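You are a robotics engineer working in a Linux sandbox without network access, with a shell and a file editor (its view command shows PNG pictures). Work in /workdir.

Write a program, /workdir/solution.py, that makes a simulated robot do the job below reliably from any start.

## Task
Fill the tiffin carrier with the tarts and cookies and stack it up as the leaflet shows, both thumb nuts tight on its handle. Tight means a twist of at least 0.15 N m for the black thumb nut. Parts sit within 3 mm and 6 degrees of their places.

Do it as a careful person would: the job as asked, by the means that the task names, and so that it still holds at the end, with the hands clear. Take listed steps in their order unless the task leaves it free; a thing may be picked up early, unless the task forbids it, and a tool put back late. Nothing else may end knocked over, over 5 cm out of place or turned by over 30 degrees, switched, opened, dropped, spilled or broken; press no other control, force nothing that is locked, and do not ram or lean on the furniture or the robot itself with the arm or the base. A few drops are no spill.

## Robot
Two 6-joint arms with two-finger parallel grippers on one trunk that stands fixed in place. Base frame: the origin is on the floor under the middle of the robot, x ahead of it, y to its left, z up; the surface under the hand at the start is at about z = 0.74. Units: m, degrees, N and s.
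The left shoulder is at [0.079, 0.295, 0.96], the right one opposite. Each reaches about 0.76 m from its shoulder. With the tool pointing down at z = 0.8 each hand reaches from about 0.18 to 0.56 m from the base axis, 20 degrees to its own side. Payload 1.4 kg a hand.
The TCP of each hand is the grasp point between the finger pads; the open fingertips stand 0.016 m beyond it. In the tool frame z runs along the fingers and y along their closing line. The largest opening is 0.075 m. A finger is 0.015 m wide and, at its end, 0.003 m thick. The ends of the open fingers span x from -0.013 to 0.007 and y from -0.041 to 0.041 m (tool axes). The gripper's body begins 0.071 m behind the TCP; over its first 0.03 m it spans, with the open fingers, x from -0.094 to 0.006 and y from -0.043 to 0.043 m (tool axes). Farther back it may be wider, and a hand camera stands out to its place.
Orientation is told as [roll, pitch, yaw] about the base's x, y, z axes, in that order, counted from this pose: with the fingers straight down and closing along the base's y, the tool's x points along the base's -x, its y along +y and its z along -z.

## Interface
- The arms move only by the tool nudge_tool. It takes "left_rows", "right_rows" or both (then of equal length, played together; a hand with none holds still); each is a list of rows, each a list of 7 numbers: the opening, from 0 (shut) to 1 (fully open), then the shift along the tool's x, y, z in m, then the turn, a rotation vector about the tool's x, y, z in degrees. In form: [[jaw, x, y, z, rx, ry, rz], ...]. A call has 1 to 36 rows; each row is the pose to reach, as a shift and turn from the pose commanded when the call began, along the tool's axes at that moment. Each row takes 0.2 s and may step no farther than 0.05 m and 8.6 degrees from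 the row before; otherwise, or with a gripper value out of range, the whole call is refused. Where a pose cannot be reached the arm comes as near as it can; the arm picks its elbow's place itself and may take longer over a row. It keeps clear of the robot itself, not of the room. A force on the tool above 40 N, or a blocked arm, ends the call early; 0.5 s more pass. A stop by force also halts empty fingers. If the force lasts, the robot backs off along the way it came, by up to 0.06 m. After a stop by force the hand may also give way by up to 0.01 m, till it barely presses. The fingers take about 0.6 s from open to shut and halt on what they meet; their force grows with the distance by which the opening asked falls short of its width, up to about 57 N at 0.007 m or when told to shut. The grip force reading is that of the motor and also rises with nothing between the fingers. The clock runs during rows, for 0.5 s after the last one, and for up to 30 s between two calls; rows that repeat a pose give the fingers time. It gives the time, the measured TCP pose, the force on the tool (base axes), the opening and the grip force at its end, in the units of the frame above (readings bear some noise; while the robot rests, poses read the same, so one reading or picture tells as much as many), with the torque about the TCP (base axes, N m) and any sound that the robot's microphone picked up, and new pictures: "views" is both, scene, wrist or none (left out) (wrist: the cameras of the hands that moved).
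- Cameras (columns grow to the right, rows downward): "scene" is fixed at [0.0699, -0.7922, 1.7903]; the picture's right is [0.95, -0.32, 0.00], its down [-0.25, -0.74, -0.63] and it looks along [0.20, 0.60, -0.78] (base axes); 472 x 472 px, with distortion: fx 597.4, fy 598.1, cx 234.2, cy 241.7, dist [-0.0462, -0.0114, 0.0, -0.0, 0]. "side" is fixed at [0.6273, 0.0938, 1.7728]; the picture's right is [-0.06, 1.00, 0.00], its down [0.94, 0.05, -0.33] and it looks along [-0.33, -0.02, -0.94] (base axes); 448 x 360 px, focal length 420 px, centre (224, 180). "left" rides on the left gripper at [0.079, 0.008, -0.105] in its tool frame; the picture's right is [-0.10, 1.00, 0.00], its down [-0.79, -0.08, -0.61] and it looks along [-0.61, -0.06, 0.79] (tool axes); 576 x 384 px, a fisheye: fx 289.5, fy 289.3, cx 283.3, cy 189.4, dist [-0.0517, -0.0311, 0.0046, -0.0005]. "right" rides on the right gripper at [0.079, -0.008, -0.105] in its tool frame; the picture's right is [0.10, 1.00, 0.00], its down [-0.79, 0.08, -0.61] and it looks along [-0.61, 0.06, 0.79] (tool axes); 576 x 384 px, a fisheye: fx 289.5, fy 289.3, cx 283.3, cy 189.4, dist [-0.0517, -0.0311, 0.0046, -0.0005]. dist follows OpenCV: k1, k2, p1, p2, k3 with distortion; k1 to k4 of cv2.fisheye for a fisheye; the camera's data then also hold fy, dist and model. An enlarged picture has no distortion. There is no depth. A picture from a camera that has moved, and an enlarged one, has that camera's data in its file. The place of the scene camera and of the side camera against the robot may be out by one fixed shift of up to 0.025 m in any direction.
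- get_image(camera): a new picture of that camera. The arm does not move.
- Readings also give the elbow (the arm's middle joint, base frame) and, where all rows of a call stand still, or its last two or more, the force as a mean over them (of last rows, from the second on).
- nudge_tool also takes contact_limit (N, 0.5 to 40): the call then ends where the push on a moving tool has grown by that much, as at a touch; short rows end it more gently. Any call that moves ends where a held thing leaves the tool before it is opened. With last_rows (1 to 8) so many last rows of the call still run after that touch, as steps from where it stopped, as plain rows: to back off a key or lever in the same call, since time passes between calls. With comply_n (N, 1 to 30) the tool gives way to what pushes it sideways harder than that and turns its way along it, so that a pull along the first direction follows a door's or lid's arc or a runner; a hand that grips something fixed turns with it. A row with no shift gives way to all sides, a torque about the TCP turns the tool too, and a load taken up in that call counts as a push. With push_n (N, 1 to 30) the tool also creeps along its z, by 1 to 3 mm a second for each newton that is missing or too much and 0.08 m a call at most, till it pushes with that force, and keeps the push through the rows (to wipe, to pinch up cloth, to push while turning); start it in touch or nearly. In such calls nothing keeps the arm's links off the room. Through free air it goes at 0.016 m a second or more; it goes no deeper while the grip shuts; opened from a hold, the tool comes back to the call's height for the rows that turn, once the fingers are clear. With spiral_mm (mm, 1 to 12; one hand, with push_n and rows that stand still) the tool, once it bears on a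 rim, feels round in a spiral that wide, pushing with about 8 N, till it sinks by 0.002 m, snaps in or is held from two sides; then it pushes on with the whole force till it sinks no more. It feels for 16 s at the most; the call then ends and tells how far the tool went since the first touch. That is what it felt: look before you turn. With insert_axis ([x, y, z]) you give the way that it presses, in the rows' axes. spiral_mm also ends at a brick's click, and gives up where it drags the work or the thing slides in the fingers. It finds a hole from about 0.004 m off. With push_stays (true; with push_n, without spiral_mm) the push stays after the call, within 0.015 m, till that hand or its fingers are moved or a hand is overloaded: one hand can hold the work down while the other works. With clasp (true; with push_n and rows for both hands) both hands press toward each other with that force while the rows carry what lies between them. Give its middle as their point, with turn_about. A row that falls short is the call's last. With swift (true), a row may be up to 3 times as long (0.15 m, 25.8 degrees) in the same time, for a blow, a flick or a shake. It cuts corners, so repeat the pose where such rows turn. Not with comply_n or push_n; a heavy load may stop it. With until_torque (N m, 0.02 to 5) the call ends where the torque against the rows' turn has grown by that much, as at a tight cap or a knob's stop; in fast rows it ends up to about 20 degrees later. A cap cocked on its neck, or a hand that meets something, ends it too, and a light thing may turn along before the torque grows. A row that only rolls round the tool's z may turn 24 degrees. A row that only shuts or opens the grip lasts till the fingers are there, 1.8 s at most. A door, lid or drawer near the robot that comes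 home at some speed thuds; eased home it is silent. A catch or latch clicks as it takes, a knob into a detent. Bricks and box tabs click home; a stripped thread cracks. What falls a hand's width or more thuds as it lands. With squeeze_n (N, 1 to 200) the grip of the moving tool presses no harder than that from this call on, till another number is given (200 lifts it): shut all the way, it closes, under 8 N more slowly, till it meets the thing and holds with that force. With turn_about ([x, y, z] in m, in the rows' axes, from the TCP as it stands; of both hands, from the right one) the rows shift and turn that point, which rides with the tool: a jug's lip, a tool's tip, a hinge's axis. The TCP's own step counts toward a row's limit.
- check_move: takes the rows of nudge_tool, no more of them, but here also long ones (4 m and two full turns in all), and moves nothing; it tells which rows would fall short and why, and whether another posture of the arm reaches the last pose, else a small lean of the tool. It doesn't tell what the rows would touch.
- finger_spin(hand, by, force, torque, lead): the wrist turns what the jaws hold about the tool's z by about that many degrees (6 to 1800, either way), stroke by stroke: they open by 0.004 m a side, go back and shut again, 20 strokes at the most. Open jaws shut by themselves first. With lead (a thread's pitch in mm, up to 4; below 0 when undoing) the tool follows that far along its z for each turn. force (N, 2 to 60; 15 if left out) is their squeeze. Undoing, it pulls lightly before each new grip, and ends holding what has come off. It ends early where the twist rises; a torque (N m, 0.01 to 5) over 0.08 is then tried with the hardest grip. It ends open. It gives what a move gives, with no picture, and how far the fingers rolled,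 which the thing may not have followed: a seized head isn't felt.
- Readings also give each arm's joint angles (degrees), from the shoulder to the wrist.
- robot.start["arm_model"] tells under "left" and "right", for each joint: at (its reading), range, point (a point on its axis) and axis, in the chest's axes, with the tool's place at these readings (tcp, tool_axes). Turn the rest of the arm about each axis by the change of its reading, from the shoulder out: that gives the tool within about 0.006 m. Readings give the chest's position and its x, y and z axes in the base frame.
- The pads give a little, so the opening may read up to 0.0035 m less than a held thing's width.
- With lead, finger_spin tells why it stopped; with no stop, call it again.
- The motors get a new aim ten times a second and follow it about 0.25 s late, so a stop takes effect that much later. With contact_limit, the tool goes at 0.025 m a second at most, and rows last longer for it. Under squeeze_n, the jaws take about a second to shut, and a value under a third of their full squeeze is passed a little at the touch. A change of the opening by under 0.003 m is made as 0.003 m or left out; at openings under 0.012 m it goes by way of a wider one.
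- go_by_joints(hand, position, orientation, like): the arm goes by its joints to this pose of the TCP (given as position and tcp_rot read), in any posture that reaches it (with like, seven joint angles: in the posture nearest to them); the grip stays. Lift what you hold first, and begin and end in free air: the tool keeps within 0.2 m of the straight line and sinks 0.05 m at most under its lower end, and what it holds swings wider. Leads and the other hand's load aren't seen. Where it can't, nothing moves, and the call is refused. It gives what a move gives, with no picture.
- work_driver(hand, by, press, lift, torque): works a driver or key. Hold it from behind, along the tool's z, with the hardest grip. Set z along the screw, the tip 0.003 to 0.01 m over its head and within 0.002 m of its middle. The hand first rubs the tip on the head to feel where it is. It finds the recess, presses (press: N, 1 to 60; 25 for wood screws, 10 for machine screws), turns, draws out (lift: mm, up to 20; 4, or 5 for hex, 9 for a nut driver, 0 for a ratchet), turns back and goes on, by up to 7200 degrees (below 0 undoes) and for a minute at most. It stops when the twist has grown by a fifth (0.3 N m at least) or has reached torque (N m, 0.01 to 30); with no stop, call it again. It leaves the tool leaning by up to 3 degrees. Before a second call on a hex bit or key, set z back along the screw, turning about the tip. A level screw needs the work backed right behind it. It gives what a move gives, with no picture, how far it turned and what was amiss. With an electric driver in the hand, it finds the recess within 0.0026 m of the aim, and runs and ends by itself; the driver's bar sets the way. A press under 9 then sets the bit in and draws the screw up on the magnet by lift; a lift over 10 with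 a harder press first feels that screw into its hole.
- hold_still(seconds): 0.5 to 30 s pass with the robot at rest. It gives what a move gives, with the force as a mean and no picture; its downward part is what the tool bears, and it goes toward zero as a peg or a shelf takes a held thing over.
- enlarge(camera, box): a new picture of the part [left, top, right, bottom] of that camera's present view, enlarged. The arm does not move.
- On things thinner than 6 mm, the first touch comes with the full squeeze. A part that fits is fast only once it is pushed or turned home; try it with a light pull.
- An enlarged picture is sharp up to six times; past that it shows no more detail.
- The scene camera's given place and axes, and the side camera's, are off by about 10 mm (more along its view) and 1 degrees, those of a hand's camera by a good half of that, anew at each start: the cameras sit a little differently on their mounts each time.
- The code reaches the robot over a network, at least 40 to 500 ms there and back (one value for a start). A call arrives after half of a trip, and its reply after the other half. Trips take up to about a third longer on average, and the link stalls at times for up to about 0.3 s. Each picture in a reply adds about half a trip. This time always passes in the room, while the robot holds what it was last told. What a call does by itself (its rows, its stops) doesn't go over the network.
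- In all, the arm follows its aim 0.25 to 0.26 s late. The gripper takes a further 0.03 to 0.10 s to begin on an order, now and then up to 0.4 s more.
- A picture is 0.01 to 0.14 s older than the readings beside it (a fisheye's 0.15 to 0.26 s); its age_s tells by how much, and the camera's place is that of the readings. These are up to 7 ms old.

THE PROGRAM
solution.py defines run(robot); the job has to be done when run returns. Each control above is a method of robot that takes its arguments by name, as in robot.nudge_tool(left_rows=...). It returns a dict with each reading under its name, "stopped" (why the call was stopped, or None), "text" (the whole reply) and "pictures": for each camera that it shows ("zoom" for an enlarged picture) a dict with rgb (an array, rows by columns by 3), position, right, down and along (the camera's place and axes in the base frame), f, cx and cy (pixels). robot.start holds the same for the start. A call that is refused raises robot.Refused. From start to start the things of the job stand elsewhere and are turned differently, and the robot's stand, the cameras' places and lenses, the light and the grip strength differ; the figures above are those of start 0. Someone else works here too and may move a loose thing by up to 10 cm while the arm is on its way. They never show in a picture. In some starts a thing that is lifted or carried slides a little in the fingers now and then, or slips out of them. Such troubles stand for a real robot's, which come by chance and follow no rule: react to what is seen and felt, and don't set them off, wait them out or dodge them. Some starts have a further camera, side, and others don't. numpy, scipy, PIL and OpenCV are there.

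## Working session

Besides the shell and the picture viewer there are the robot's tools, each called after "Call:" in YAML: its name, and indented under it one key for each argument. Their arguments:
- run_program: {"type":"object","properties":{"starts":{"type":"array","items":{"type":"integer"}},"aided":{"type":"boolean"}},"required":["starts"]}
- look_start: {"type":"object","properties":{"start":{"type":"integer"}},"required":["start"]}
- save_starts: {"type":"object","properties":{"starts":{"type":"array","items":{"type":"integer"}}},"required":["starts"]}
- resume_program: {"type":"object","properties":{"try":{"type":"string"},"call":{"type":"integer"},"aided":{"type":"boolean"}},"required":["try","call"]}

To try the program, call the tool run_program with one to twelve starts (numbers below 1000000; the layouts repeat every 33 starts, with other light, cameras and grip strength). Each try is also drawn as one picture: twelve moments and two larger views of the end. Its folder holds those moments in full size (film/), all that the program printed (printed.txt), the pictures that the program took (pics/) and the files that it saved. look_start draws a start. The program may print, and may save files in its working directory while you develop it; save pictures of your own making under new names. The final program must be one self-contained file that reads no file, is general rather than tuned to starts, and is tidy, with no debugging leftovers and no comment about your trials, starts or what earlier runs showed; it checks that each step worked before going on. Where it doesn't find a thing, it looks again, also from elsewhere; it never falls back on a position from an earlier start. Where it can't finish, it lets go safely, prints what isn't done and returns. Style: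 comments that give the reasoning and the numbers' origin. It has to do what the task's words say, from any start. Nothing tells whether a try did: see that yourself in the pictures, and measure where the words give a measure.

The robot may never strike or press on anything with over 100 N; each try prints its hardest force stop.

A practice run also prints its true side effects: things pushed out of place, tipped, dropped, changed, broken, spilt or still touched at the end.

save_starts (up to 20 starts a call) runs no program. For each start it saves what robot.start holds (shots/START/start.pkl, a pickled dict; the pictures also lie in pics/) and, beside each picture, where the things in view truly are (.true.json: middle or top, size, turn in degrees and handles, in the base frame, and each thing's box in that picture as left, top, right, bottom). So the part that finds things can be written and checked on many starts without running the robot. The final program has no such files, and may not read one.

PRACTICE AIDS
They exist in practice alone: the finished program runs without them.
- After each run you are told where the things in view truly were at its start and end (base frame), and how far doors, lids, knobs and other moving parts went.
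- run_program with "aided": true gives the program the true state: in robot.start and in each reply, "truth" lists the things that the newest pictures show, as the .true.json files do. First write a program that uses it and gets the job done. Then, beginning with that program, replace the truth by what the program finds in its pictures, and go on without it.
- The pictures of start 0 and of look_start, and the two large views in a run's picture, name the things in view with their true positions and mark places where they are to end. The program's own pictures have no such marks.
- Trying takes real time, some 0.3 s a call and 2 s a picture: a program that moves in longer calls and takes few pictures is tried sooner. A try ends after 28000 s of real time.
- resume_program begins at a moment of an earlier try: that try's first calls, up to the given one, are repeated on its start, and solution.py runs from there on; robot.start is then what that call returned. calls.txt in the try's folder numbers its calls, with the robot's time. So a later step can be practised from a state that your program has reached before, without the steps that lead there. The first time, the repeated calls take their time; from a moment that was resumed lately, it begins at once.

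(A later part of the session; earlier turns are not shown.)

View /tmp/a.png

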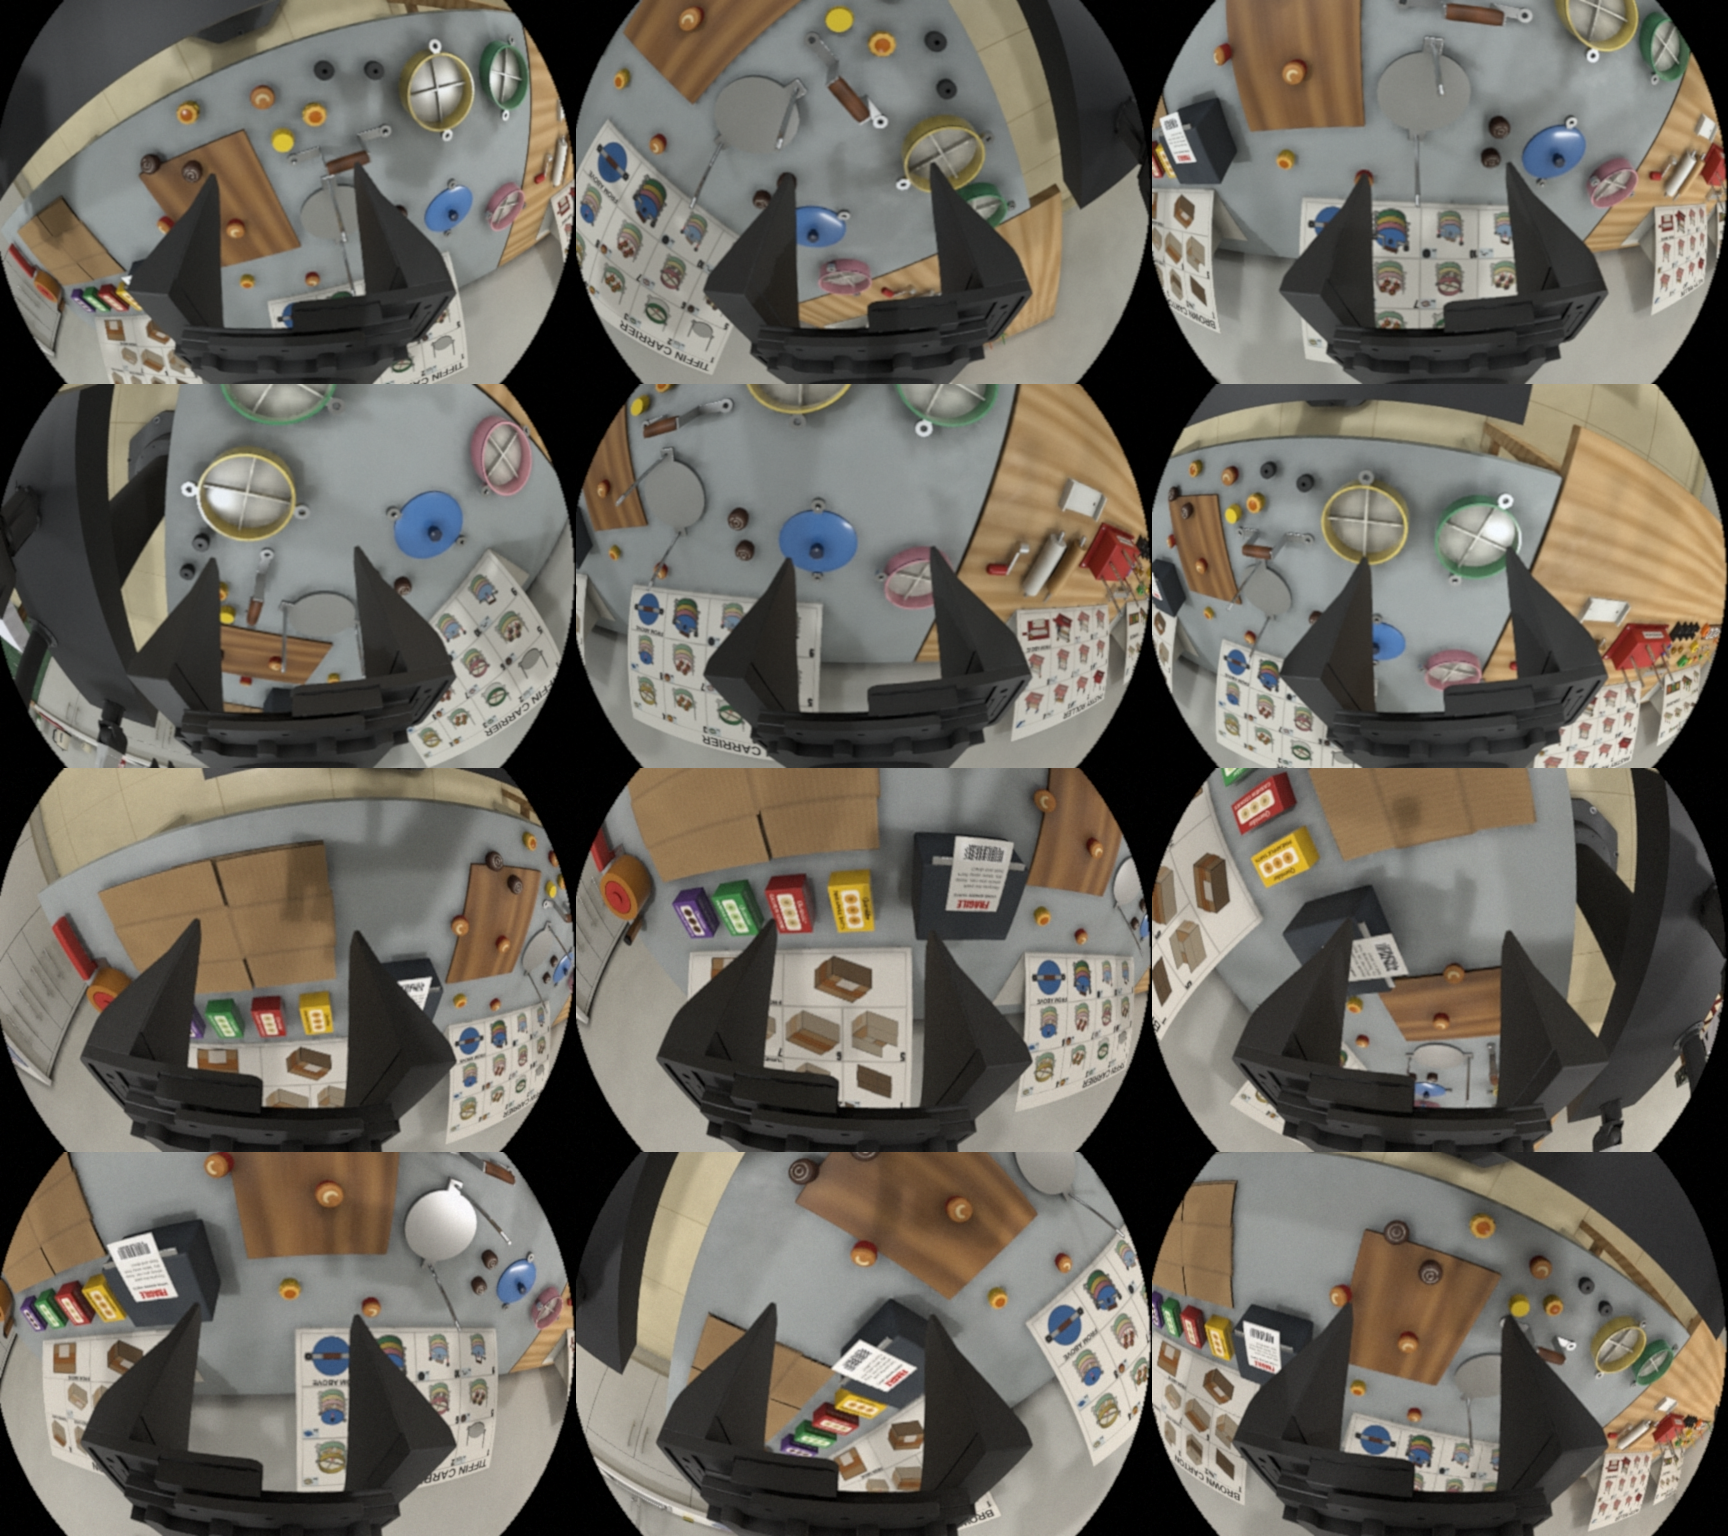

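```bash
cd /workdir; wc -l src/*.py dev/*.py; cat build.sh; cat src/a_geom.py src/b_shapes.py
```

```text
   111 src/a_geom.py
   211 src/b_shapes.py
   237 src/c_view.py
   175 src/d_arm.py
    49 src/e_grasp.py
    51 dev/c0.py
    33 dev/e1.py
    37 dev/e2.py
    57 dev/f0.py
   178 dev/g0.py
    80 dev/hook0.py
    60 dev/k0.py
     9 dev/plot.py
     7 dev/sh.py
    52 dev/v0.py
    47 dev/x1.py
    10 dev/x10.py
    23 dev/x11.py
    14 dev/x12.py
    21 dev/x2.py
    22 dev/x3.py
    96 dev/x4.py
     5 dev/x5.py
    36 dev/x6.py
    30 dev/x6a.py
    21 dev/x7.py
    34 dev/x8.py
    29 dev/x9.py
  1735 total
#!/bin/bash
# build.sh [dev files...]: solution.py = src/*.py + the given development files
cd /workdir; cat src/*.py "$@" > solution.py; python -c "import ast;ast.parse(open('/workdir/solution.py').read())"
import math

import cv2
import numpy as np
from scipy.spatial import ConvexHull
from scipy.spatial.transform import Rotation

# ---------------------------------------------------------------------------------------------
# Poses. A pose is a 4 x 4 matrix; lengths are in metres and angles in degrees.
# ---------------------------------------------------------------------------------------------
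MM = 1e-3
UP = np.array([0.0, 0.0, 1.0])
TABLE = 0.74  # height of the table, as the task gives it
TOOL_DOWN = np.diag([-1.0, 1.0, -1.0, 1.0])  # the tool at roll = pitch = yaw = 0


class Failed(Exception):
    """A step could not be done."""


def turn(x=0.0, y=0.0, z=0.0):
    """The pose that turns by this rotation vector."""
    T = np.eye(4)
    T[:3, :3] = cv2.Rodrigues(np.radians([x, y, z]))[0]
    return T


def shift(x=0.0, y=0.0, z=0.0):
    T = np.eye(4)
    T[:3, 3] = x, y, z
    return T


def inv(T):
    return np.linalg.inv(T)


def apply(T, points):
    return np.asarray(points) @ T[:3, :3].T + T[:3, 3]


def pos(T):
    return T[:3, 3].copy()


def norm(v):
    return np.linalg.norm(v, axis=-1)


def dot(a, b):
    return (a * b).sum(-1)


def unit(v):
    return v / (np.linalg.norm(v, axis=-1, keepdims=True) + 1e-12)


def wrap(angle, period=360.0):
    return (angle + period / 2) % period - period / 2


def heading(v):
    return math.degrees(math.atan2(v[1], v[0]))


def lean(T):
    """How far a pose's z axis is from straight up."""
    return math.degrees(math.acos(np.clip(T[2, 2], -1, 1)))


def nudged(T, d):
    """T shifted by d[:3] and turned about its own origin by d[3:], both along the outer axes."""
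    out = turn(*d[3:]) @ T
    out[:3, 3] = T[:3, 3] + d[:3]
    return out


def gap(T0, T1):
    """The six numbers d for which nudged(T0, d) is T1."""
    rotation = Rotation.from_matrix(T1[:3, :3] @ T0[:3, :3].T)
    return np.r_[pos(T1) - pos(T0), rotation.as_rotvec(degrees=True)]


def raised(T, height):
    return shift(z=height) @ T


def flat(point, yaw=0.0):
    return shift(*point) @ turn(z=yaw)


def levelled(T):
    """T set upright, with its place and its yaw kept."""
    return flat(pos(T), heading(T[:3, 0]))


def tool(point, yaw, tilt=0.0, roll=0.0):
    """A tool pose; tilt swings the fingers from straight down toward the direction yaw."""
    return flat(point, yaw) @ turn(y=-tilt) @ turn(x=roll) @ TOOL_DOWN


def grid(*axes):
    return np.stack(np.meshgrid(*axes, indexing="ij"), -1).reshape(-1, len(axes))


def span(half, step):
    """Evenly spaced values from -half to half, zero among them."""
    n = int(round(half / step))
    return np.arange(-n, n + 1) * step


# ---------------------------------------------------------------------------------------------
# Shapes. All sizes were measured in enlarged pictures of the parts and are written in mm.
# A part's origin is the middle of its underside; its x axis runs through its two eyes.
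# ---------------------------------------------------------------------------------------------
class Round:
    """A turned solid with the outline [(radius, z), ...]; bore makes it a tube."""

    def __init__(self, outline, bore=0.0, marks=(), rims=True):
        self.r, self.z = np.array(outline, float).T * MM
        self.bore = bore * MM
        self.circles = list(marks) + (list(outline) if rims else [])
        if bore:
            self.circles.append((bore, outline[-1][1]))

    def edges(self, eye):
        found = []
        for r, z in self.circles:
            a = np.linspace(0, 2 * np.pi, max(16, int(r * 4)), endpoint=False)
            c, s = np.cos(a), np.sin(a)
            found.append((np.c_[r * c, r * s, z + 0 * a] * MM, np.c_[-s, c, 0 * a]))
        for r0, r1, z0, z1 in zip(self.r, self.r[1:], self.z, self.z[1:]):
            # A cone's outline is the pair of lines whose tangent planes hold the eye.
            cosine = (r0 + (r1 - r0) * (eye[2] - z0) / (z1 - z0)) / math.hypot(*eye[:2])
            if abs(cosine) < 1 and z1 - z0 > 2 * MM:
                for a in math.atan2(eye[1], eye[0]) + np.array([-1, 1]) * math.acos(cosine):
                    c, s = math.cos(a), math.sin(a)
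                    found.append(line([r0 * c, r0 * s, z0], [r1 * c, r1 * s, z1]))
        return found

    def holds(self, points, skin):
        r, z = np.hypot(points[..., 0], points[..., 1]), points[..., 2]
        inside = (z > self.z[0] + skin) & (z < self.z[-1] - skin) & (r < np.interp(z, self.z, self.r) - skin)
        return inside & (r > self.bore + skin) if self.bore else inside

    def balls(self):
        """Rows of x, y, z, radius: small balls that fill the solid's surface."""
        ball = min(1.5 * MM if self.bore else 3 * MM, self.r.min(), (self.z[-1] - self.z[0]) / 2)
        rows = []
        for z in np.linspace(self.z[0] + ball, self.z[-1] - ball, 2 + int((self.z[-1] - self.z[0]) / (5 * MM))):
            r = np.interp(z, self.z, self.r) - ball
            lid = not self.bore and z > self.z[-1] - ball * 1.01
            for radius in np.arange(r, -1e-9, -7 * MM) if lid else [r]:
                a = np.linspace(0, 2 * np.pi, 1 + int(radius * 1.4 / MM), endpoint=False)
                rows.append(np.c_[radius * np.cos(a), radius * np.sin(a), z + 0 * a])
        centres = np.concatenate(rows)
        return np.c_[centres, np.full(len(centres), ball)]


class Block:
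    def __init__(self, x, y, z, drawn=(0, 1, 2)):
        self.low, self.high = np.sort(np.array([x, y, z], float) * MM).T
        self.drawn = drawn  # the axes along which its edges show

    def edges(self, eye):
        found = []
        for axis in self.drawn:
            for corner in grid(*[[self.low[k]] if k == axis else [self.low[k], self.high[k]] for k in range(3)]):
                found.append(line(corner, np.where(np.arange(3) == axis, self.high, corner)))
        return found

    def holds(self, points, skin):
        return ((points > self.low + skin) & (points < self.high - skin)).all(-1)

    def balls(self):
        ball = min(3 * MM, (self.high - self.low).min() / 2)
        centres = grid(*[np.linspace(a + ball, b - ball, 1 + math.ceil((b - a - 2 * ball) / (5 * MM) - 1e-6))
                         for a, b in zip(self.low, self.high)])
        return np.c_[centres, np.full(len(centres), ball)]


class Placed:
    """A solid set at the pose T."""

    def __init__(self, solid, T):
        self.solid, self.T, self.back = solid, T, inv(T)

    def edges(self, eye):
        return [(apply(self.T, X), along @ self.T[:3, :3].T) for X, along in self.solid.edges(apply(self.back, eye))]

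    def holds(self, points, skin):
        return self.solid.holds(apply(self.back, points), skin)

    def balls(self):
        return moved_balls(self.T, self.solid.balls())


def moved_balls(T, balls):
    return np.c_[apply(T, balls[:, :3]), balls[:, 3]]


def line(a, b):
    """Points about 1.5 mm apart between a and b, and the direction at each."""
    a, b = np.array(a, float), np.array(b, float)
    n = max(1, round(norm(b - a) / (1.5 * MM)))
    return a + ((np.arange(n) + 0.5) / n)[:, None] * (b - a), np.tile(unit(b - a), (n, 1))


class Shape:
    def __init__(self, *solids):
        self.solids = solids
        balls = [s.balls() for s in solids]
        self.bounds = [((b[:, 2] - b[:, 3]).min(), (b[:, 2] + b[:, 3]).max()) for b in balls]
        self.balls = np.concatenate(balls)
        self.low = (self.balls[:, :3] - self.balls[:, 3:]).min(0)
        self.high = (self.balls[:, :3] + self.balls[:, 3:]).max(0)
        self.middle = (self.low + self.high) / 2
        self.radius = (norm(self.balls[:, :3] - self.middle) + self.balls[:, 3]).max()

    def edges(self, eye):
        found = [e for s in self.solids for e in s.edges(eye)]
        return np.concatenate([e[0] for e in found]), np.concatenate([e[1] for e in found])

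    def hides(self, points, eye):
        """Which of the points the shape hides from the eye (all in the shape's frame)."""
        way = unit(eye - points)
        with np.errstate(divide="ignore", invalid="ignore"):
            t = (np.stack([self.low, self.high])[:, None] - points) / way
        first, last = np.maximum(t.min(0).max(1), 0.0), t.max(0).min(1)
        hidden = np.zeros(len(points), bool)
        near = np.flatnonzero(last > first)
        if len(near):
            # Short steps where the ray sets out, so that an edge is hidden by its own solid.
            steps = np.r_[0.7, 1.4, np.arange(2.5, (last - first)[near].max() / MM + 1, 1.6)] * MM
            P = points[near, None] + (first[near, None] + steps)[..., None] * way[near, None]
            for solid, (low, high) in zip(self.solids, self.bounds):
                ray, step = np.nonzero((P[..., 2] > low) & (P[..., 2] < high) & ~hidden[near, None])
                hidden[near[ray[solid.holds(P[ray, step], 0.12 * MM)]]] = True
        return hidden


ROD_X, ROD_TOP = 66 * MM, 126 * MM
BASE_HEIGHT, TIER_HEIGHT, TIER_FLOOR = 8 * MM, 30 * MM, 4 * MM
BOARD_HEIGHT = 8 * MM
SIDES = (-1, 1)


def at_rods(solid):
    return [Placed(solid, shift(ROD_X * s)) for s in SIDES]


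def eyes(z0, z1):
    return at_rods(Round([(9, z0), (9, z1)], bore=3.6))


SHAPES = {
    "base": Shape(Round([(56, 0), (56, 8)]),
                  *[Block((55 * s, 75 * s), (-10, 10), (0, 7), drawn=(0, 1)) for s in SIDES],
                  *at_rods(Round([(3, 7), (3, 124.6), (2, 126)], marks=[(3, 111.5)]))),
    "tier": Shape(Round([(56, 0), (56, 29.8)], bore=53, marks=[(56, 27), (53, 4)]),
                  Round([(54, 0), (54, 4)], rims=False),
                  Block((-53, 53), (-1.5, 1.5), (3, 13), drawn=(0,)),
                  Block((-1.5, 1.5), (-53, 53), (3, 13), drawn=(1,)), *eyes(21, 28.5)),
    "lid": Shape(Round([(56, 0), (56, 4)]), Round([(4, 3), (4, 15)], rims=False),
                 Round([(9.8, 14.4), (9.8, 24.5), (7, 28)]), *eyes(0, 7.5)),
    "handle": Shape(*[Block((26.5 * s, 58 * s), (-6.8, 6.8), (0, 3), drawn=(0,)) for s in SIDES],
                    *[Block((26.5 * s, 28.8 * s), (-6.8, 6.8), (0, 55.5), drawn=(1, 2)) for s in SIDES],
                    Placed(Round([(7.5, -26), (9, -10), (9, 10), (7.5, 26)], rims=False), shift(z=49.5 * MM) @ turn(y=90)),
                    *eyes(0, 5.5)),
    "nut": Shape(Round([(8, 0), (8, 6.5)]), Round([(11.6, 6), (11.6, 16.8)], bore=2.9)),
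    "pastry": Shape(Round([(12.6, 0), (14.6, 13.4)]), Round([(13.2, 13), (13.2, 17.5)])),
}

# The outline of one finger as its camera sees it: x, distance from the pad's face, z (tool axes).
FINGER_CORNERS = np.array([[4.9, 0, 16], [-5.5, 0, 15.7], [-18.6, 0.1, 1.2], [-48.8, 2.2, -32],
                           [5, 2.7, 16.8], [5, 7.7, -10.4], [5, 18.9, -37.2]]) * MM
FINGER_EDGES = ((0, 1), (1, 2), (2, 3), (4, 5), (5, 6), (0, 4))
# The finger in slices: z, its front and its thickness there. Its back is at x = 5.5 throughout.
FINGER_SLICES = ((16.3, -6, 2.8), (-10.4, -30, 7.7), (-35, -53, 18.2), (-50, -94, 22), (-72, -95, 28))
TIP = np.array([0.0, 0.0, 16 * MM])  # the middle between the fingertips
OPEN = 0.075
FAR = 0.02  # more room than this is as good as any


class Gripper:
    """The hand at one opening, as convex pieces in the tool frame."""
    known = {}

    @classmethod
    def at(cls, opening):
        key = round(opening / MM)
        if key not in cls.known:
            cls.known[key] = cls(key)
        return cls.known[key]

    def __init__(self, opening_mm):
        half = opening_mm / 2
        pieces = [[(x, s * (half + y), z) for z, front, thick in pair for x in (front, 5.5) for y in (0, thick)]
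                  for s in SIDES for pair in zip(FINGER_SLICES, FINGER_SLICES[1:])]
        pieces.append(grid((-95, 6), (-47, 47), (-105, -68)))  # the racks that drive the fingers
        ring = np.radians(np.arange(0, 360, 45))
        pieces.append([(-44 + 33 * math.cos(a), 33 * math.sin(a), z) for a in ring for z in (-100, -230)])  # motors
        self.seen = [np.array(p, float) * MM for p in pieces[:-1]]
        pieces.append(grid((-20, 80), (-14, 14), (-127, -112)))  # the camera's stick
        pieces.append([(87 + x, y, -119 + z) for x, z in ((19, 0), (0, 19), (-19, 0), (0, -19)) for y in (-22, 22)])
        self.corners = np.concatenate([np.array(p, float) * MM for p in pieces])
        faces = [np.unique(ConvexHull(np.array(p, float) * MM).equations.round(6), axis=0) for p in pieces]
        self.faces = np.concatenate(faces).astype(np.float32)
        self.middle, self.half = (self.corners.max(0) + self.corners.min(0)) / 2, np.ptp(self.corners, axis=0) / 2
        self.first_face = np.cumsum([0] + [len(f) for f in faces[:-1]])

    def clearance(self, T, balls):
        """The least distance, up to FAR, of the hand at pose T from the balls; it errs on the small side."""
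        P = (balls[:, :3] - T[:3, 3]) @ T[:3, :3]
        near = (abs(P - self.middle) < self.half + FAR + balls[:, 3:]).all(1)
        outside = P[near].astype(np.float32) @ self.faces[:, :3].T + self.faces[:, 3]
        return (np.maximum.reduceat(outside, self.first_face, axis=1).min(1) - balls[near, 3]).min(initial=FAR)

    def lowest(self, T):
        return (T[..., 2, :3] @ self.corners.T).min(-1) + T[..., 2, 3]
```

```bash
cd /workdir; cat src/c_view.py src/d_arm.py
```

```text
# ---------------------------------------------------------------------------------------------
# Pictures, and fitting shapes to their edges.
# ---------------------------------------------------------------------------------------------
def reported_camera(picture):
    T = shift(*picture["position"])
    axes = np.array([picture["right"], picture["down"], picture["along"]], float).T
    T[:3, :3] = Rotation.from_matrix(axes).as_matrix()
    return T


class View:
    """A picture of a hand's camera (plain fisheye or enlarged) with the camera's pose T."""

    def __init__(self, picture, T):
        self.rgb, self.T = np.asarray(picture["rgb"]), T
        self.f = np.array([picture["f"], picture.get("fy", picture["f"])])
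        self.centre = np.array([picture["cx"], picture["cy"]]) - 0.5  # pixel middles at whole numbers
        self.dist = picture["dist"] if picture.get("model") == "fisheye" else None
        self.size = np.array(self.rgb.shape[1::-1])
        # On a log scale an edge is as strong in shade as in light.
        self.log = np.log(self.rgb.astype(np.float32) + 14)
        self.blocked = np.zeros(self.rgb.shape[:2], np.uint8)
        self.edge_maps = {}

    @property
    def eye(self):
        return self.T[:3, 3]

    def bend(self, angle):
        t, k = np.minimum(angle, 1.35) ** 2, self.dist
        return 1 + t * (k[0] + t * (k[1] + t * (k[2] + t * k[3])))

    def project(self, points):
        v = (np.asarray(points) - self.eye) @ self.T[:3, :3]
        if self.dist is None:
            return v[..., :2] / np.maximum(v[..., 2:], 1e-4) * self.f + self.centre
        out = np.hypot(v[..., :1], v[..., 1:2]) + 1e-12
        angle = np.arctan2(out, v[..., 2:])
        return v[..., :2] / out * angle * self.bend(angle) * self.f + self.centre

    def rays(self, pixels):
        x = (np.asarray(pixels, float) - self.centre) / self.f
        if self.dist is None:
            v = unit(np.concatenate([x, np.ones_like(x[..., :1])], -1))
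        else:
            angle = out = norm(x)[..., None] + 1e-12
            for _ in range(15):
                angle = out / self.bend(angle)
            v = np.concatenate([x / out * np.sin(angle), np.cos(angle)], -1)
        return v @ self.T[:3, :3].T

    def on_level(self, pixels, z):
        way = self.rays(pixels)
        return self.eye + way * (z - self.eye[2]) / np.minimum(way[..., 2:], -1e-3)

    def shows(self, points, margin=3):
        """Which points are inside the picture and not behind the hand."""
        u = self.project(points)
        ok = ((u > margin) & (u < self.size - 1 - margin)).all(-1)
        ok &= unit(np.asarray(points) - self.eye) @ self.T[:3, 2] > 0.5  # the lens's rim is smeared
        u = np.where(ok[..., None], u, 0).astype(int)
        return ok & (self.blocked[u[..., 1], u[..., 0]] == 0)

    def block(self, corners, grow=2):
        """Mark a convex thing as hiding what is behind it."""
        t = np.linspace(0, 0.5, 3)[:, None, None, None]
        P = (corners[:, None] * t + corners[None] * (1 - t)).reshape(-1, 3)
        outline = cv2.convexHull(np.clip(self.project(P), -4000, 4000).astype(np.int32))
        cv2.fillConvexPoly(self.blocked, outline, 1)
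        cv2.polylines(self.blocked, [outline], True, 1, 2 * grow + 1)

    def sample(self, image, pixels):
        u = np.asarray(pixels, np.float32).reshape(len(pixels), -1, 2)
        out = cv2.remap(image, u[..., 0], u[..., 1], cv2.INTER_LINEAR, borderMode=cv2.BORDER_REPLICATE)
        return out.reshape(pixels.shape[:-1] + image.shape[2:])

    def pixel_motion(self, points):
        """How each point's pixel moves per metre along x, y and z: N x 2 x 3."""
        u = self.project(points)
        return np.stack([(self.project(points + d) - u) / 1e-5 for d in np.eye(3) * 1e-5], -1)

    def edge_map(self, blur):
        """For 8 directions across an edge, how clearly (0 to 1) each pixel lies on such an edge."""
        blur = round(max(1.0, blur) * 2) / 2
        if blur not in self.edge_maps:
            smooth = cv2.GaussianBlur(self.log, (0, 0), blur)
            gx, gy = (cv2.Sobel(smooth, -1, *d) * (blur * 2.5 / 8) for d in ((1, 0), (0, 1)))
            xx, xy, yy = (gx * gx).sum(2), (gx * gy).sum(2), (gy * gy).sum(2)
            maps = []
            for a in np.arange(8) * np.pi / 8:
                c, s = math.cos(a), math.sin(a)
                across = np.maximum(xx * c * c + 2 * xy * c * s + yy * s * s, 0)
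                along = np.maximum(xx + yy - across, 0)
                step = np.maximum(np.sqrt(across) - np.sqrt(along), 0)
                maps.append(step / (step + 0.12))
            self.edge_maps[blur] = np.array(maps, np.float32)
        return self.edge_maps[blur]

    def find_edges(self, pixels, normals, reach):
        """From each pixel, the distance along its normal to the likeliest edge, and how clear that is."""
        step = np.maximum(reach / 10, 0.5)[:, None]
        k = np.arange(-12, 13)
        tangents = normals[:, ::-1] * [1, -1]
        line_ = pixels[:, None] + (k * step)[..., None] * normals[:, None]
        profile = np.mean([self.sample(self.log, line_ + o * tangents[:, None]) for o in (-2, -1, 0, 1, 2)], 0)
        rise = norm(profile[:, 2:] - profile[:, :-2])
        inner = rise[:, 1:-1]
        clear = inner / (inner + 0.08) * ((inner > rise[:, :-2]) & (inner >= rise[:, 2:]))
        best = (clear * np.exp(-2 * (k[2:-2] * step / reach[:, None]) ** 2)).argmax(1)
        rows = np.arange(len(pixels))
        a, b, c = rise[rows, best], rise[rows, best + 1], rise[rows, best + 2]
        between = np.clip(0.5 * (a - c) / np.minimum(a - 2 * b + c, -1e-6), -0.5, 0.5)
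        return (k[2:-2][best] + between) * step[:, 0], np.clip(clear[rows, best] * 1.5 - 0.3, 0, 1)


class Thing:
    def __init__(self, name, kind, T, shape=None):
        self.name, self.kind, self.T = name, kind, T
        self.shape = shape or SHAPES[kind]

    def at(self, T):
        return Thing(self.name, self.kind, T, self.shape)

    @property
    def middle(self):
        return apply(self.T, self.shape.middle)

    def balls(self):
        return moved_balls(self.T, self.shape.balls)

    def outline(self, view, others=(), spacing=3.0):
        """The edge points that the view shows, with their directions, in the thing's own frame."""
        eye = apply(inv(self.T), view.eye)
        X, along = self.shape.edges(eye)
        world = apply(self.T, X)
        keep = np.flatnonzero(view.shows(world))
        if len(keep):
            walked = np.cumsum(np.r_[0, np.minimum(norm(np.diff(view.project(world[keep]), axis=0)), spacing)])
            keep = keep[np.unique(walked // (spacing * 0.999), return_index=True)[1]]
            keep = keep[~self.shape.hides(X[keep], eye)]
        for other in others:
            keep = keep[~other.shape.hides(apply(inv(other.T), world[keep]), apply(inv(other.T), view.eye))]
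        return X[keep], along[keep]


def project_outline(view, T, outline, pivot):
    """Pixels, normals, pixels per metre, and the pixels' motion (N x 2 x 6) as the thing moves about pivot."""
    X = apply(T, outline[0])
    motion = view.pixel_motion(X)
    tangents = unit(np.einsum("nij,nj->ni", motion, outline[1] @ T[:3, :3].T))
    normals = tangents[:, ::-1] * [-1, 1]
    turning = np.cross((X - pivot)[:, None], motion) * math.radians(1)
    scale = norm(np.einsum("nij,ni->nj", motion, normals))
    return view.project(X), normals, scale, np.concatenate([motion, turning], -1)


def edge_equations(view, T, outline, pivot, reach):
    """Weighted equations A d = b that pull an outline onto the edges within reach, and each point's support."""
    pixels, normals, scale, motion = project_outline(view, T, outline, pivot)
    reach_px = np.maximum(reach * scale, 1.5)
    offset, clear = view.find_edges(pixels, normals, reach_px)
    noise = 0.5 + 0.25 * MM * scale  # half a pixel, and a quarter mm for the shapes' sizes
    weight = np.sqrt(clear / (1 + (offset / (0.4 * reach_px)) ** 2)) / noise
    support = clear * np.exp(-0.5 * (offset / noise) ** 2)
    return np.einsum("ni,nij->nj", normals, motion) * weight[:, None], offset * weight, support


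def search(T, outlines, pivot, steps, blur, keep=3):
    """Of the candidate moves (rows of six) about pivot, the few that put the outlines best on edges."""
    total, count = np.zeros(len(steps), np.float32), 0
    for view, outline in outlines:
        few = slice(None, None, 1 + len(outline[0]) // 260)
        pixels, normals, scale, motion = project_outline(view, T, (outline[0][few], outline[1][few]), pivot)
        maps = view.edge_map(blur * np.median(scale))
        direction = np.round(np.arctan2(normals[:, 1], normals[:, 0]) * 8 / np.pi).astype(int) % 8
        for i in range(0, len(steps), 4000):
            u = (steps[i:i + 4000] @ motion.reshape(-1, 6).T).reshape(-1, len(pixels), 2) + pixels + 0.5
            u = np.clip(u, 0, view.size - 1).astype(np.int32)
            total[i:i + 4000] += maps[direction, u[..., 1], u[..., 0]].sum(1)
        count += len(pixels)
    best = []
    size = np.r_[1, 1, 1, [math.radians(0.05)] * 3]  # a degree moves a point 50 mm out by 0.9 mm
    while len(best) < keep and total.max() > 0:
        best.append(steps[total.argmax()])
        total[norm((steps - best[-1]) * size) < 4 * blur] = 0
    return best


def moved(T, pivot, d):
    """T after the move d about the point pivot."""
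    return shift(*(pivot + d[:3])) @ turn(*d[3:]) @ shift(*-pivot) @ T


def refine(T, outlines, prior, spread, middle, reaches):
    """Pull a pose onto the edges; prior and spread say where it is expected and how surely."""
    support = np.zeros(1)
    for reach in reaches:
        pivot = apply(T, middle)
        parts = [edge_equations(view, T, outline, pivot, reach * MM) for view, outline in outlines]
        A, b, support = (np.concatenate(p) for p in zip(*parts))
        back = gap(T @ shift(*middle), prior @ shift(*middle))
        # Neighbouring points err alike, so four of them count as one.
        d = np.linalg.solve(A.T @ A / 4 + np.diag(1 / spread ** 2), A.T @ b / 4 + back / spread ** 2)
        T = moved(T, pivot, d)
    return T, float(support.mean())


def fit(thing, views, spread, others=(), steps=None, blur=0.7 * MM):
    """The thing's pose in these views and the share (0 to 1) of its outline that edges bear out.

    spread holds the expected errors of thing.T (three shifts, three turns); steps are the moves to try first.
    """
    def outlines(T):
        found = [(v, thing.at(T).outline(v, others)) for v in views]
        return [(v, o) for v, o in found if len(o[0]) >= 4]

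    spread, middle = np.array(spread, float), thing.shape.middle
    seen = outlines(thing.T)
    if sum(len(o[0]) for _, o in seen) < 16:
        return thing.T, 0.0
    starts = [np.zeros(6)] if steps is None else search(thing.T, seen, thing.middle, steps, blur)
    tries = [refine(moved(thing.T, thing.middle, d), seen, thing.T, spread, middle, (2, 1.4, 1)) for d in starts]
    T = max(tries, key=lambda t: t[1])[0]
    seen = outlines(T)
    if not seen:
        return thing.T, 0.0
    return refine(T, seen, thing.T, spread, middle, (1.4, 1, 0.7, 0.7))


def steps_around(view, point, across, deep, step, yaw=0.0, yaw_step=1.5):
    """Candidate moves: fine across the line of sight, coarse along it, and turns about the vertical."""
    sight = unit(point - view.eye)
    right = unit(np.cross(sight, view.T[:3, 1]))
    g = grid(span(across, step), span(across, step), span(deep, 3 * step), span(yaw, yaw_step))
    return np.c_[g[:, :3] @ np.array([right, np.cross(sight, right), sight]), np.zeros((len(g), 2)), g[:, 3]]


# ---------------------------------------------------------------------------------------------
# The arms.
# ---------------------------------------------------------------------------------------------
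JOINTS = [0, 1, 3, 4, 5, 6]  # the third of the seven readings is no joint on this arm
BENT_ELBOW = 28.0  # the elbow reads 14 degrees when straight; near that it is slow to answer
FRICTION = np.array([0.2, 0.3, 0.22, 0.22, 0.22, 0.22])  # degrees that each joint trails its aim by, as read
# A sway of the aims that dies away leaves each joint in the middle of that band; with these signs the
# joints' sways mostly cancel at the fingers.
SHAKE = np.outer([0.5, -0.5, 0.4, -0.35, 0.3, -0.25, 0.2, -0.1, 0], [1, 1, -1, 1, 1, 1])


class Kinematics:
    """A waist, three parallel pitch joints, a wrist swing and a roll; the last two axes meet."""

    def __init__(self, model, chest):
        self.at = np.array(model["at"], float)[JOINTS]
        self.limits = np.array(model["range"], float)[JOINTS]
        self.limits[2, 0] = BENT_ELBOW
        self.points = points = np.array(model["point"], float)[JOINTS] + chest
        self.axes = unit(np.array(model["axis"], float)[JOINTS])
        self.home = shift(*(np.array(model["tcp"]) + chest))
        self.home[:3, :3] = Rotation.from_matrix(np.array(model["tool_axes"]).T).as_matrix()
        self.waist = points[0]
        wrist = points[5] + self.axes[5] * ((points[4] - points[5]) @ self.axes[5])
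        self.wrist = apply(inv(self.home), wrist)
        out = np.cross(self.axes[1], UP)
        shoulder, elbow, bend, end = (complex((p - self.waist) @ out, p[2]) for p in (*points[1:4], wrist))
        self.shoulder, self.links = shoulder, (abs(elbow - shoulder), abs(bend - elbow), abs(end - bend))
        self.signs = np.sign([self.axes[0, 2], -1, 1, 1, self.axes[4] @ out, -self.axes[5, 2]])
        self.zero = np.zeros(6)
        self.zero = self.solve(self.home) - self.at

    def forward(self, angles):
        T = np.eye(4)
        for point, axis, angle in zip(self.points, self.axes, angles - self.at):
            joint = turn(*axis * angle)
            joint[:3, 3] = point - joint[:3, :3] @ point
            T = T @ joint
        return T @ self.home

    def solve(self, T):
        """The joint angles, elbow up, for one tool pose or many; out of reach the arm is straight."""
        x, y, fingers = T[..., :3, 0], T[..., :3, 1], T[..., :3, 2]
        wrist = T[..., :3, :3] @ self.wrist + T[..., :3, 3]
        level = (wrist - self.waist) * [1, 1, 0]
        out = unit(level)
        left = np.cross(UP, out)
        swing_axis = unit(np.cross(fingers, left))
        pitch = np.arctan2(fingers[..., 2], dot(fingers, out))  # the last link points the way the fingers do
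        upper, fore, last = self.links
        reach = norm(level) + 1j * wrist[..., 2] - last * np.exp(1j * pitch) - self.shoulder
        elbow = np.arccos(np.clip((abs(reach) ** 2 - upper ** 2 - fore ** 2) / (2 * upper * fore), -1, 1))
        rise = np.angle(reach) + np.arctan2(fore * np.sin(elbow), upper + fore * np.cos(elbow))
        angles = [np.arctan2(out[..., 1], out[..., 0]), rise, elbow, rise - elbow - pitch,
                  np.arcsin(dot(fingers, left)), np.arctan2(dot(y, swing_axis), -dot(x, swing_axis))]
        return np.degrees(np.stack(angles, -1)) * self.signs - self.zero


class Arm:
    """One arm with its gripper and its camera. Its poses are true ones, as far as it is calibrated."""

    def __init__(self, robot, side):
        self.robot, self.side = robot, side
        self.kin = Kinematics(robot.start["arm_model"][side], np.array(robot.start["chest position"]))
        self.take(robot.start)
        self.opening = OPEN
        self.lead = np.zeros(6)  # how far each joint's aim is ahead of the joint
        self.lens = View(robot.start["pictures"][side], np.eye(4))
        self.mount = self.told_mount = inv(self.read) @ reported_camera(robot.start["pictures"][side])
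        self.set_errors(np.zeros(9))

    def set_errors(self, errors):
        """Six errors of the joints' readings, and the error of the tool's place in the start posture."""
        self.errors = errors
        self.offset = shift(*(errors[6:] + pos(self.kin.home) - pos(self.kin.forward(self.kin.at + errors[:6]))))

    def take(self, reply):
        self.read = shift(*reply[self.side + "_position"]) @ TOOL_DOWN
        self.read[:3, :3] = Rotation.from_euler("xyz", reply[self.side + "_tcp_rot"], degrees=True).as_matrix() @ self.read[:3, :3]
        self.angles = self.kin.solve(self.read)
        self.width = reply[self.side + "_grip_width"]
        self.reply = reply

    def pose_at(self, angles):
        return self.offset @ self.kin.forward(angles + self.errors[:6])

    def angles_for(self, T):
        return self.kin.solve(inv(self.offset) @ T) - self.errors[:6]

    @property
    def T(self):
        return self.pose_at(self.angles)

    def margin(self, T):
        """Degrees that the joints have to spare at T (one pose or many)."""
        angles = self.angles_for(T)
        return np.minimum(angles - self.kin.limits[:, 0], self.kin.limits[:, 1] - angles).min(-1)

    def within_reach(self, T):
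        """T, moved toward or away from the waist just as far as the arm needs."""
        out = unit((pos(T) - self.kin.waist) * [1, 1, 0])
        poses = np.array([shift(*out * d) @ T for d in sorted(span(0.15, 0.005), key=abs)])
        return poses[np.argmax(self.margin(poses) > 0)]

    def call(self, name, **arguments):
        reply = getattr(self.robot, name)(**arguments)
        self.take(reply)
        return reply

    def play(self, steps, **options):
        """Play rows, given as poses relative to the tool; tells whether they ran to their end."""
        rows = [[self.opening / OPEN, *pos(S), *Rotation.from_matrix(S[:3, :3]).as_rotvec(degrees=True)] for S in steps]
        reply = self.call("nudge_tool", **{self.side + "_rows": np.round(rows, 6).tolist()}, **options)
        return not reply["stopped"]

    def follow(self, path, pace=0.03, rest=1, shake=False, **options):
        """Go through the poses at up to pace (m) a row, setting out and arriving gently.

        Rows are reckoned from the measured pose, so whatever the soft joints fell short by is made up.
        """
        path = [self.T, *path]
        gaps = [gap(a, b) for a, b in zip(path, path[1:])]
        rows = np.cumsum([0] + [max(norm(d[:3]) / pace, norm(d[3:]) / 7, 1e-6) for d in gaps])
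        count = math.ceil(rows[-1] + min(2.4, 2 * rows[-1]))
        strides = [min(1, 0.3 * (k + 1), 0.3 * (count - k)) for k in range(count)]
        angles = self.angles
        push = np.clip(abs(self.angles_for(path[-1]) - angles) / FRICTION - 1, 0, 1)  # small moves would overshoot
        aims = [self.kin.forward(angles + self.lead)]
        for at in np.cumsum(strides) / sum(strides) * rows[-1]:
            i = min(np.searchsorted(rows, at) - 1, len(gaps) - 1)
            before, angles = angles, self.angles_for(nudged(path[i], gaps[i] * (at - rows[i]) / (rows[i + 1] - rows[i])))
            # A joint that turns back stays put until its aim has crossed the band of its friction.
            self.lead = np.clip(self.lead + push * (angles - before), -FRICTION, FRICTION)
            aims.append(self.kin.forward(angles + self.lead))
        if shake:
            aims += [self.kin.forward(angles + sway) for sway in SHAKE]
        aims += aims[-1:] * rest
        done = all(self.play([inv(aims[i]) @ T for T in aims[i + 1:i + 37]], **options) for i in range(0, len(aims) - 1, 36))
        self.lead = np.zeros(6) if shake else np.clip(self.lead + angles - self.angles, -FRICTION, FRICTION)
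        return done

    def settle(self, T, within=0.5 * MM, tries=4):
        """Close the last millimetres to T, which friction and sag leave."""
        for _ in range(tries):
            d = gap(self.T @ shift(*TIP), T @ shift(*TIP))
            if norm(d[:3]) < within and norm(d[3:]) < 0.5:
                break
            self.follow([T], rest=0, shake=True)

    def grip(self, opening, rows=3, **options):
        self.opening = opening
        self.play([np.eye(4)] * rows, **options)

    def look(self, around=None):
        """A picture from this hand's camera; enlarged to the points around, if given."""
        if around is None:
            picture = self.robot.get_image(camera=self.side)["pictures"][self.side]
        else:
            self.lens.T = self.T @ self.mount
            u = np.clip(self.lens.project(around), 0, self.lens.size - 1)
            middle, half = (u.min(0) + u.max(0)) / 2, max(np.ptp(u, axis=0).max() / 2, 40)
            box = np.r_[np.maximum(middle - half, 0), np.minimum(middle + half, self.lens.size)]
            picture = self.robot.enlarge(camera=self.side, box=box.astype(int).tolist())["pictures"]["zoom"]
        return self.view_of(picture)

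    def view_of(self, picture):
        angles = self.kin.solve(reported_camera(picture) @ inv(self.told_mount))
        T = self.pose_at(angles)
        view = View(picture, T @ self.mount)
        view.arm, view.angles = self, angles
        for piece in Gripper.at(self.width).seen:
            view.block(apply(T, piece))
        return view
```

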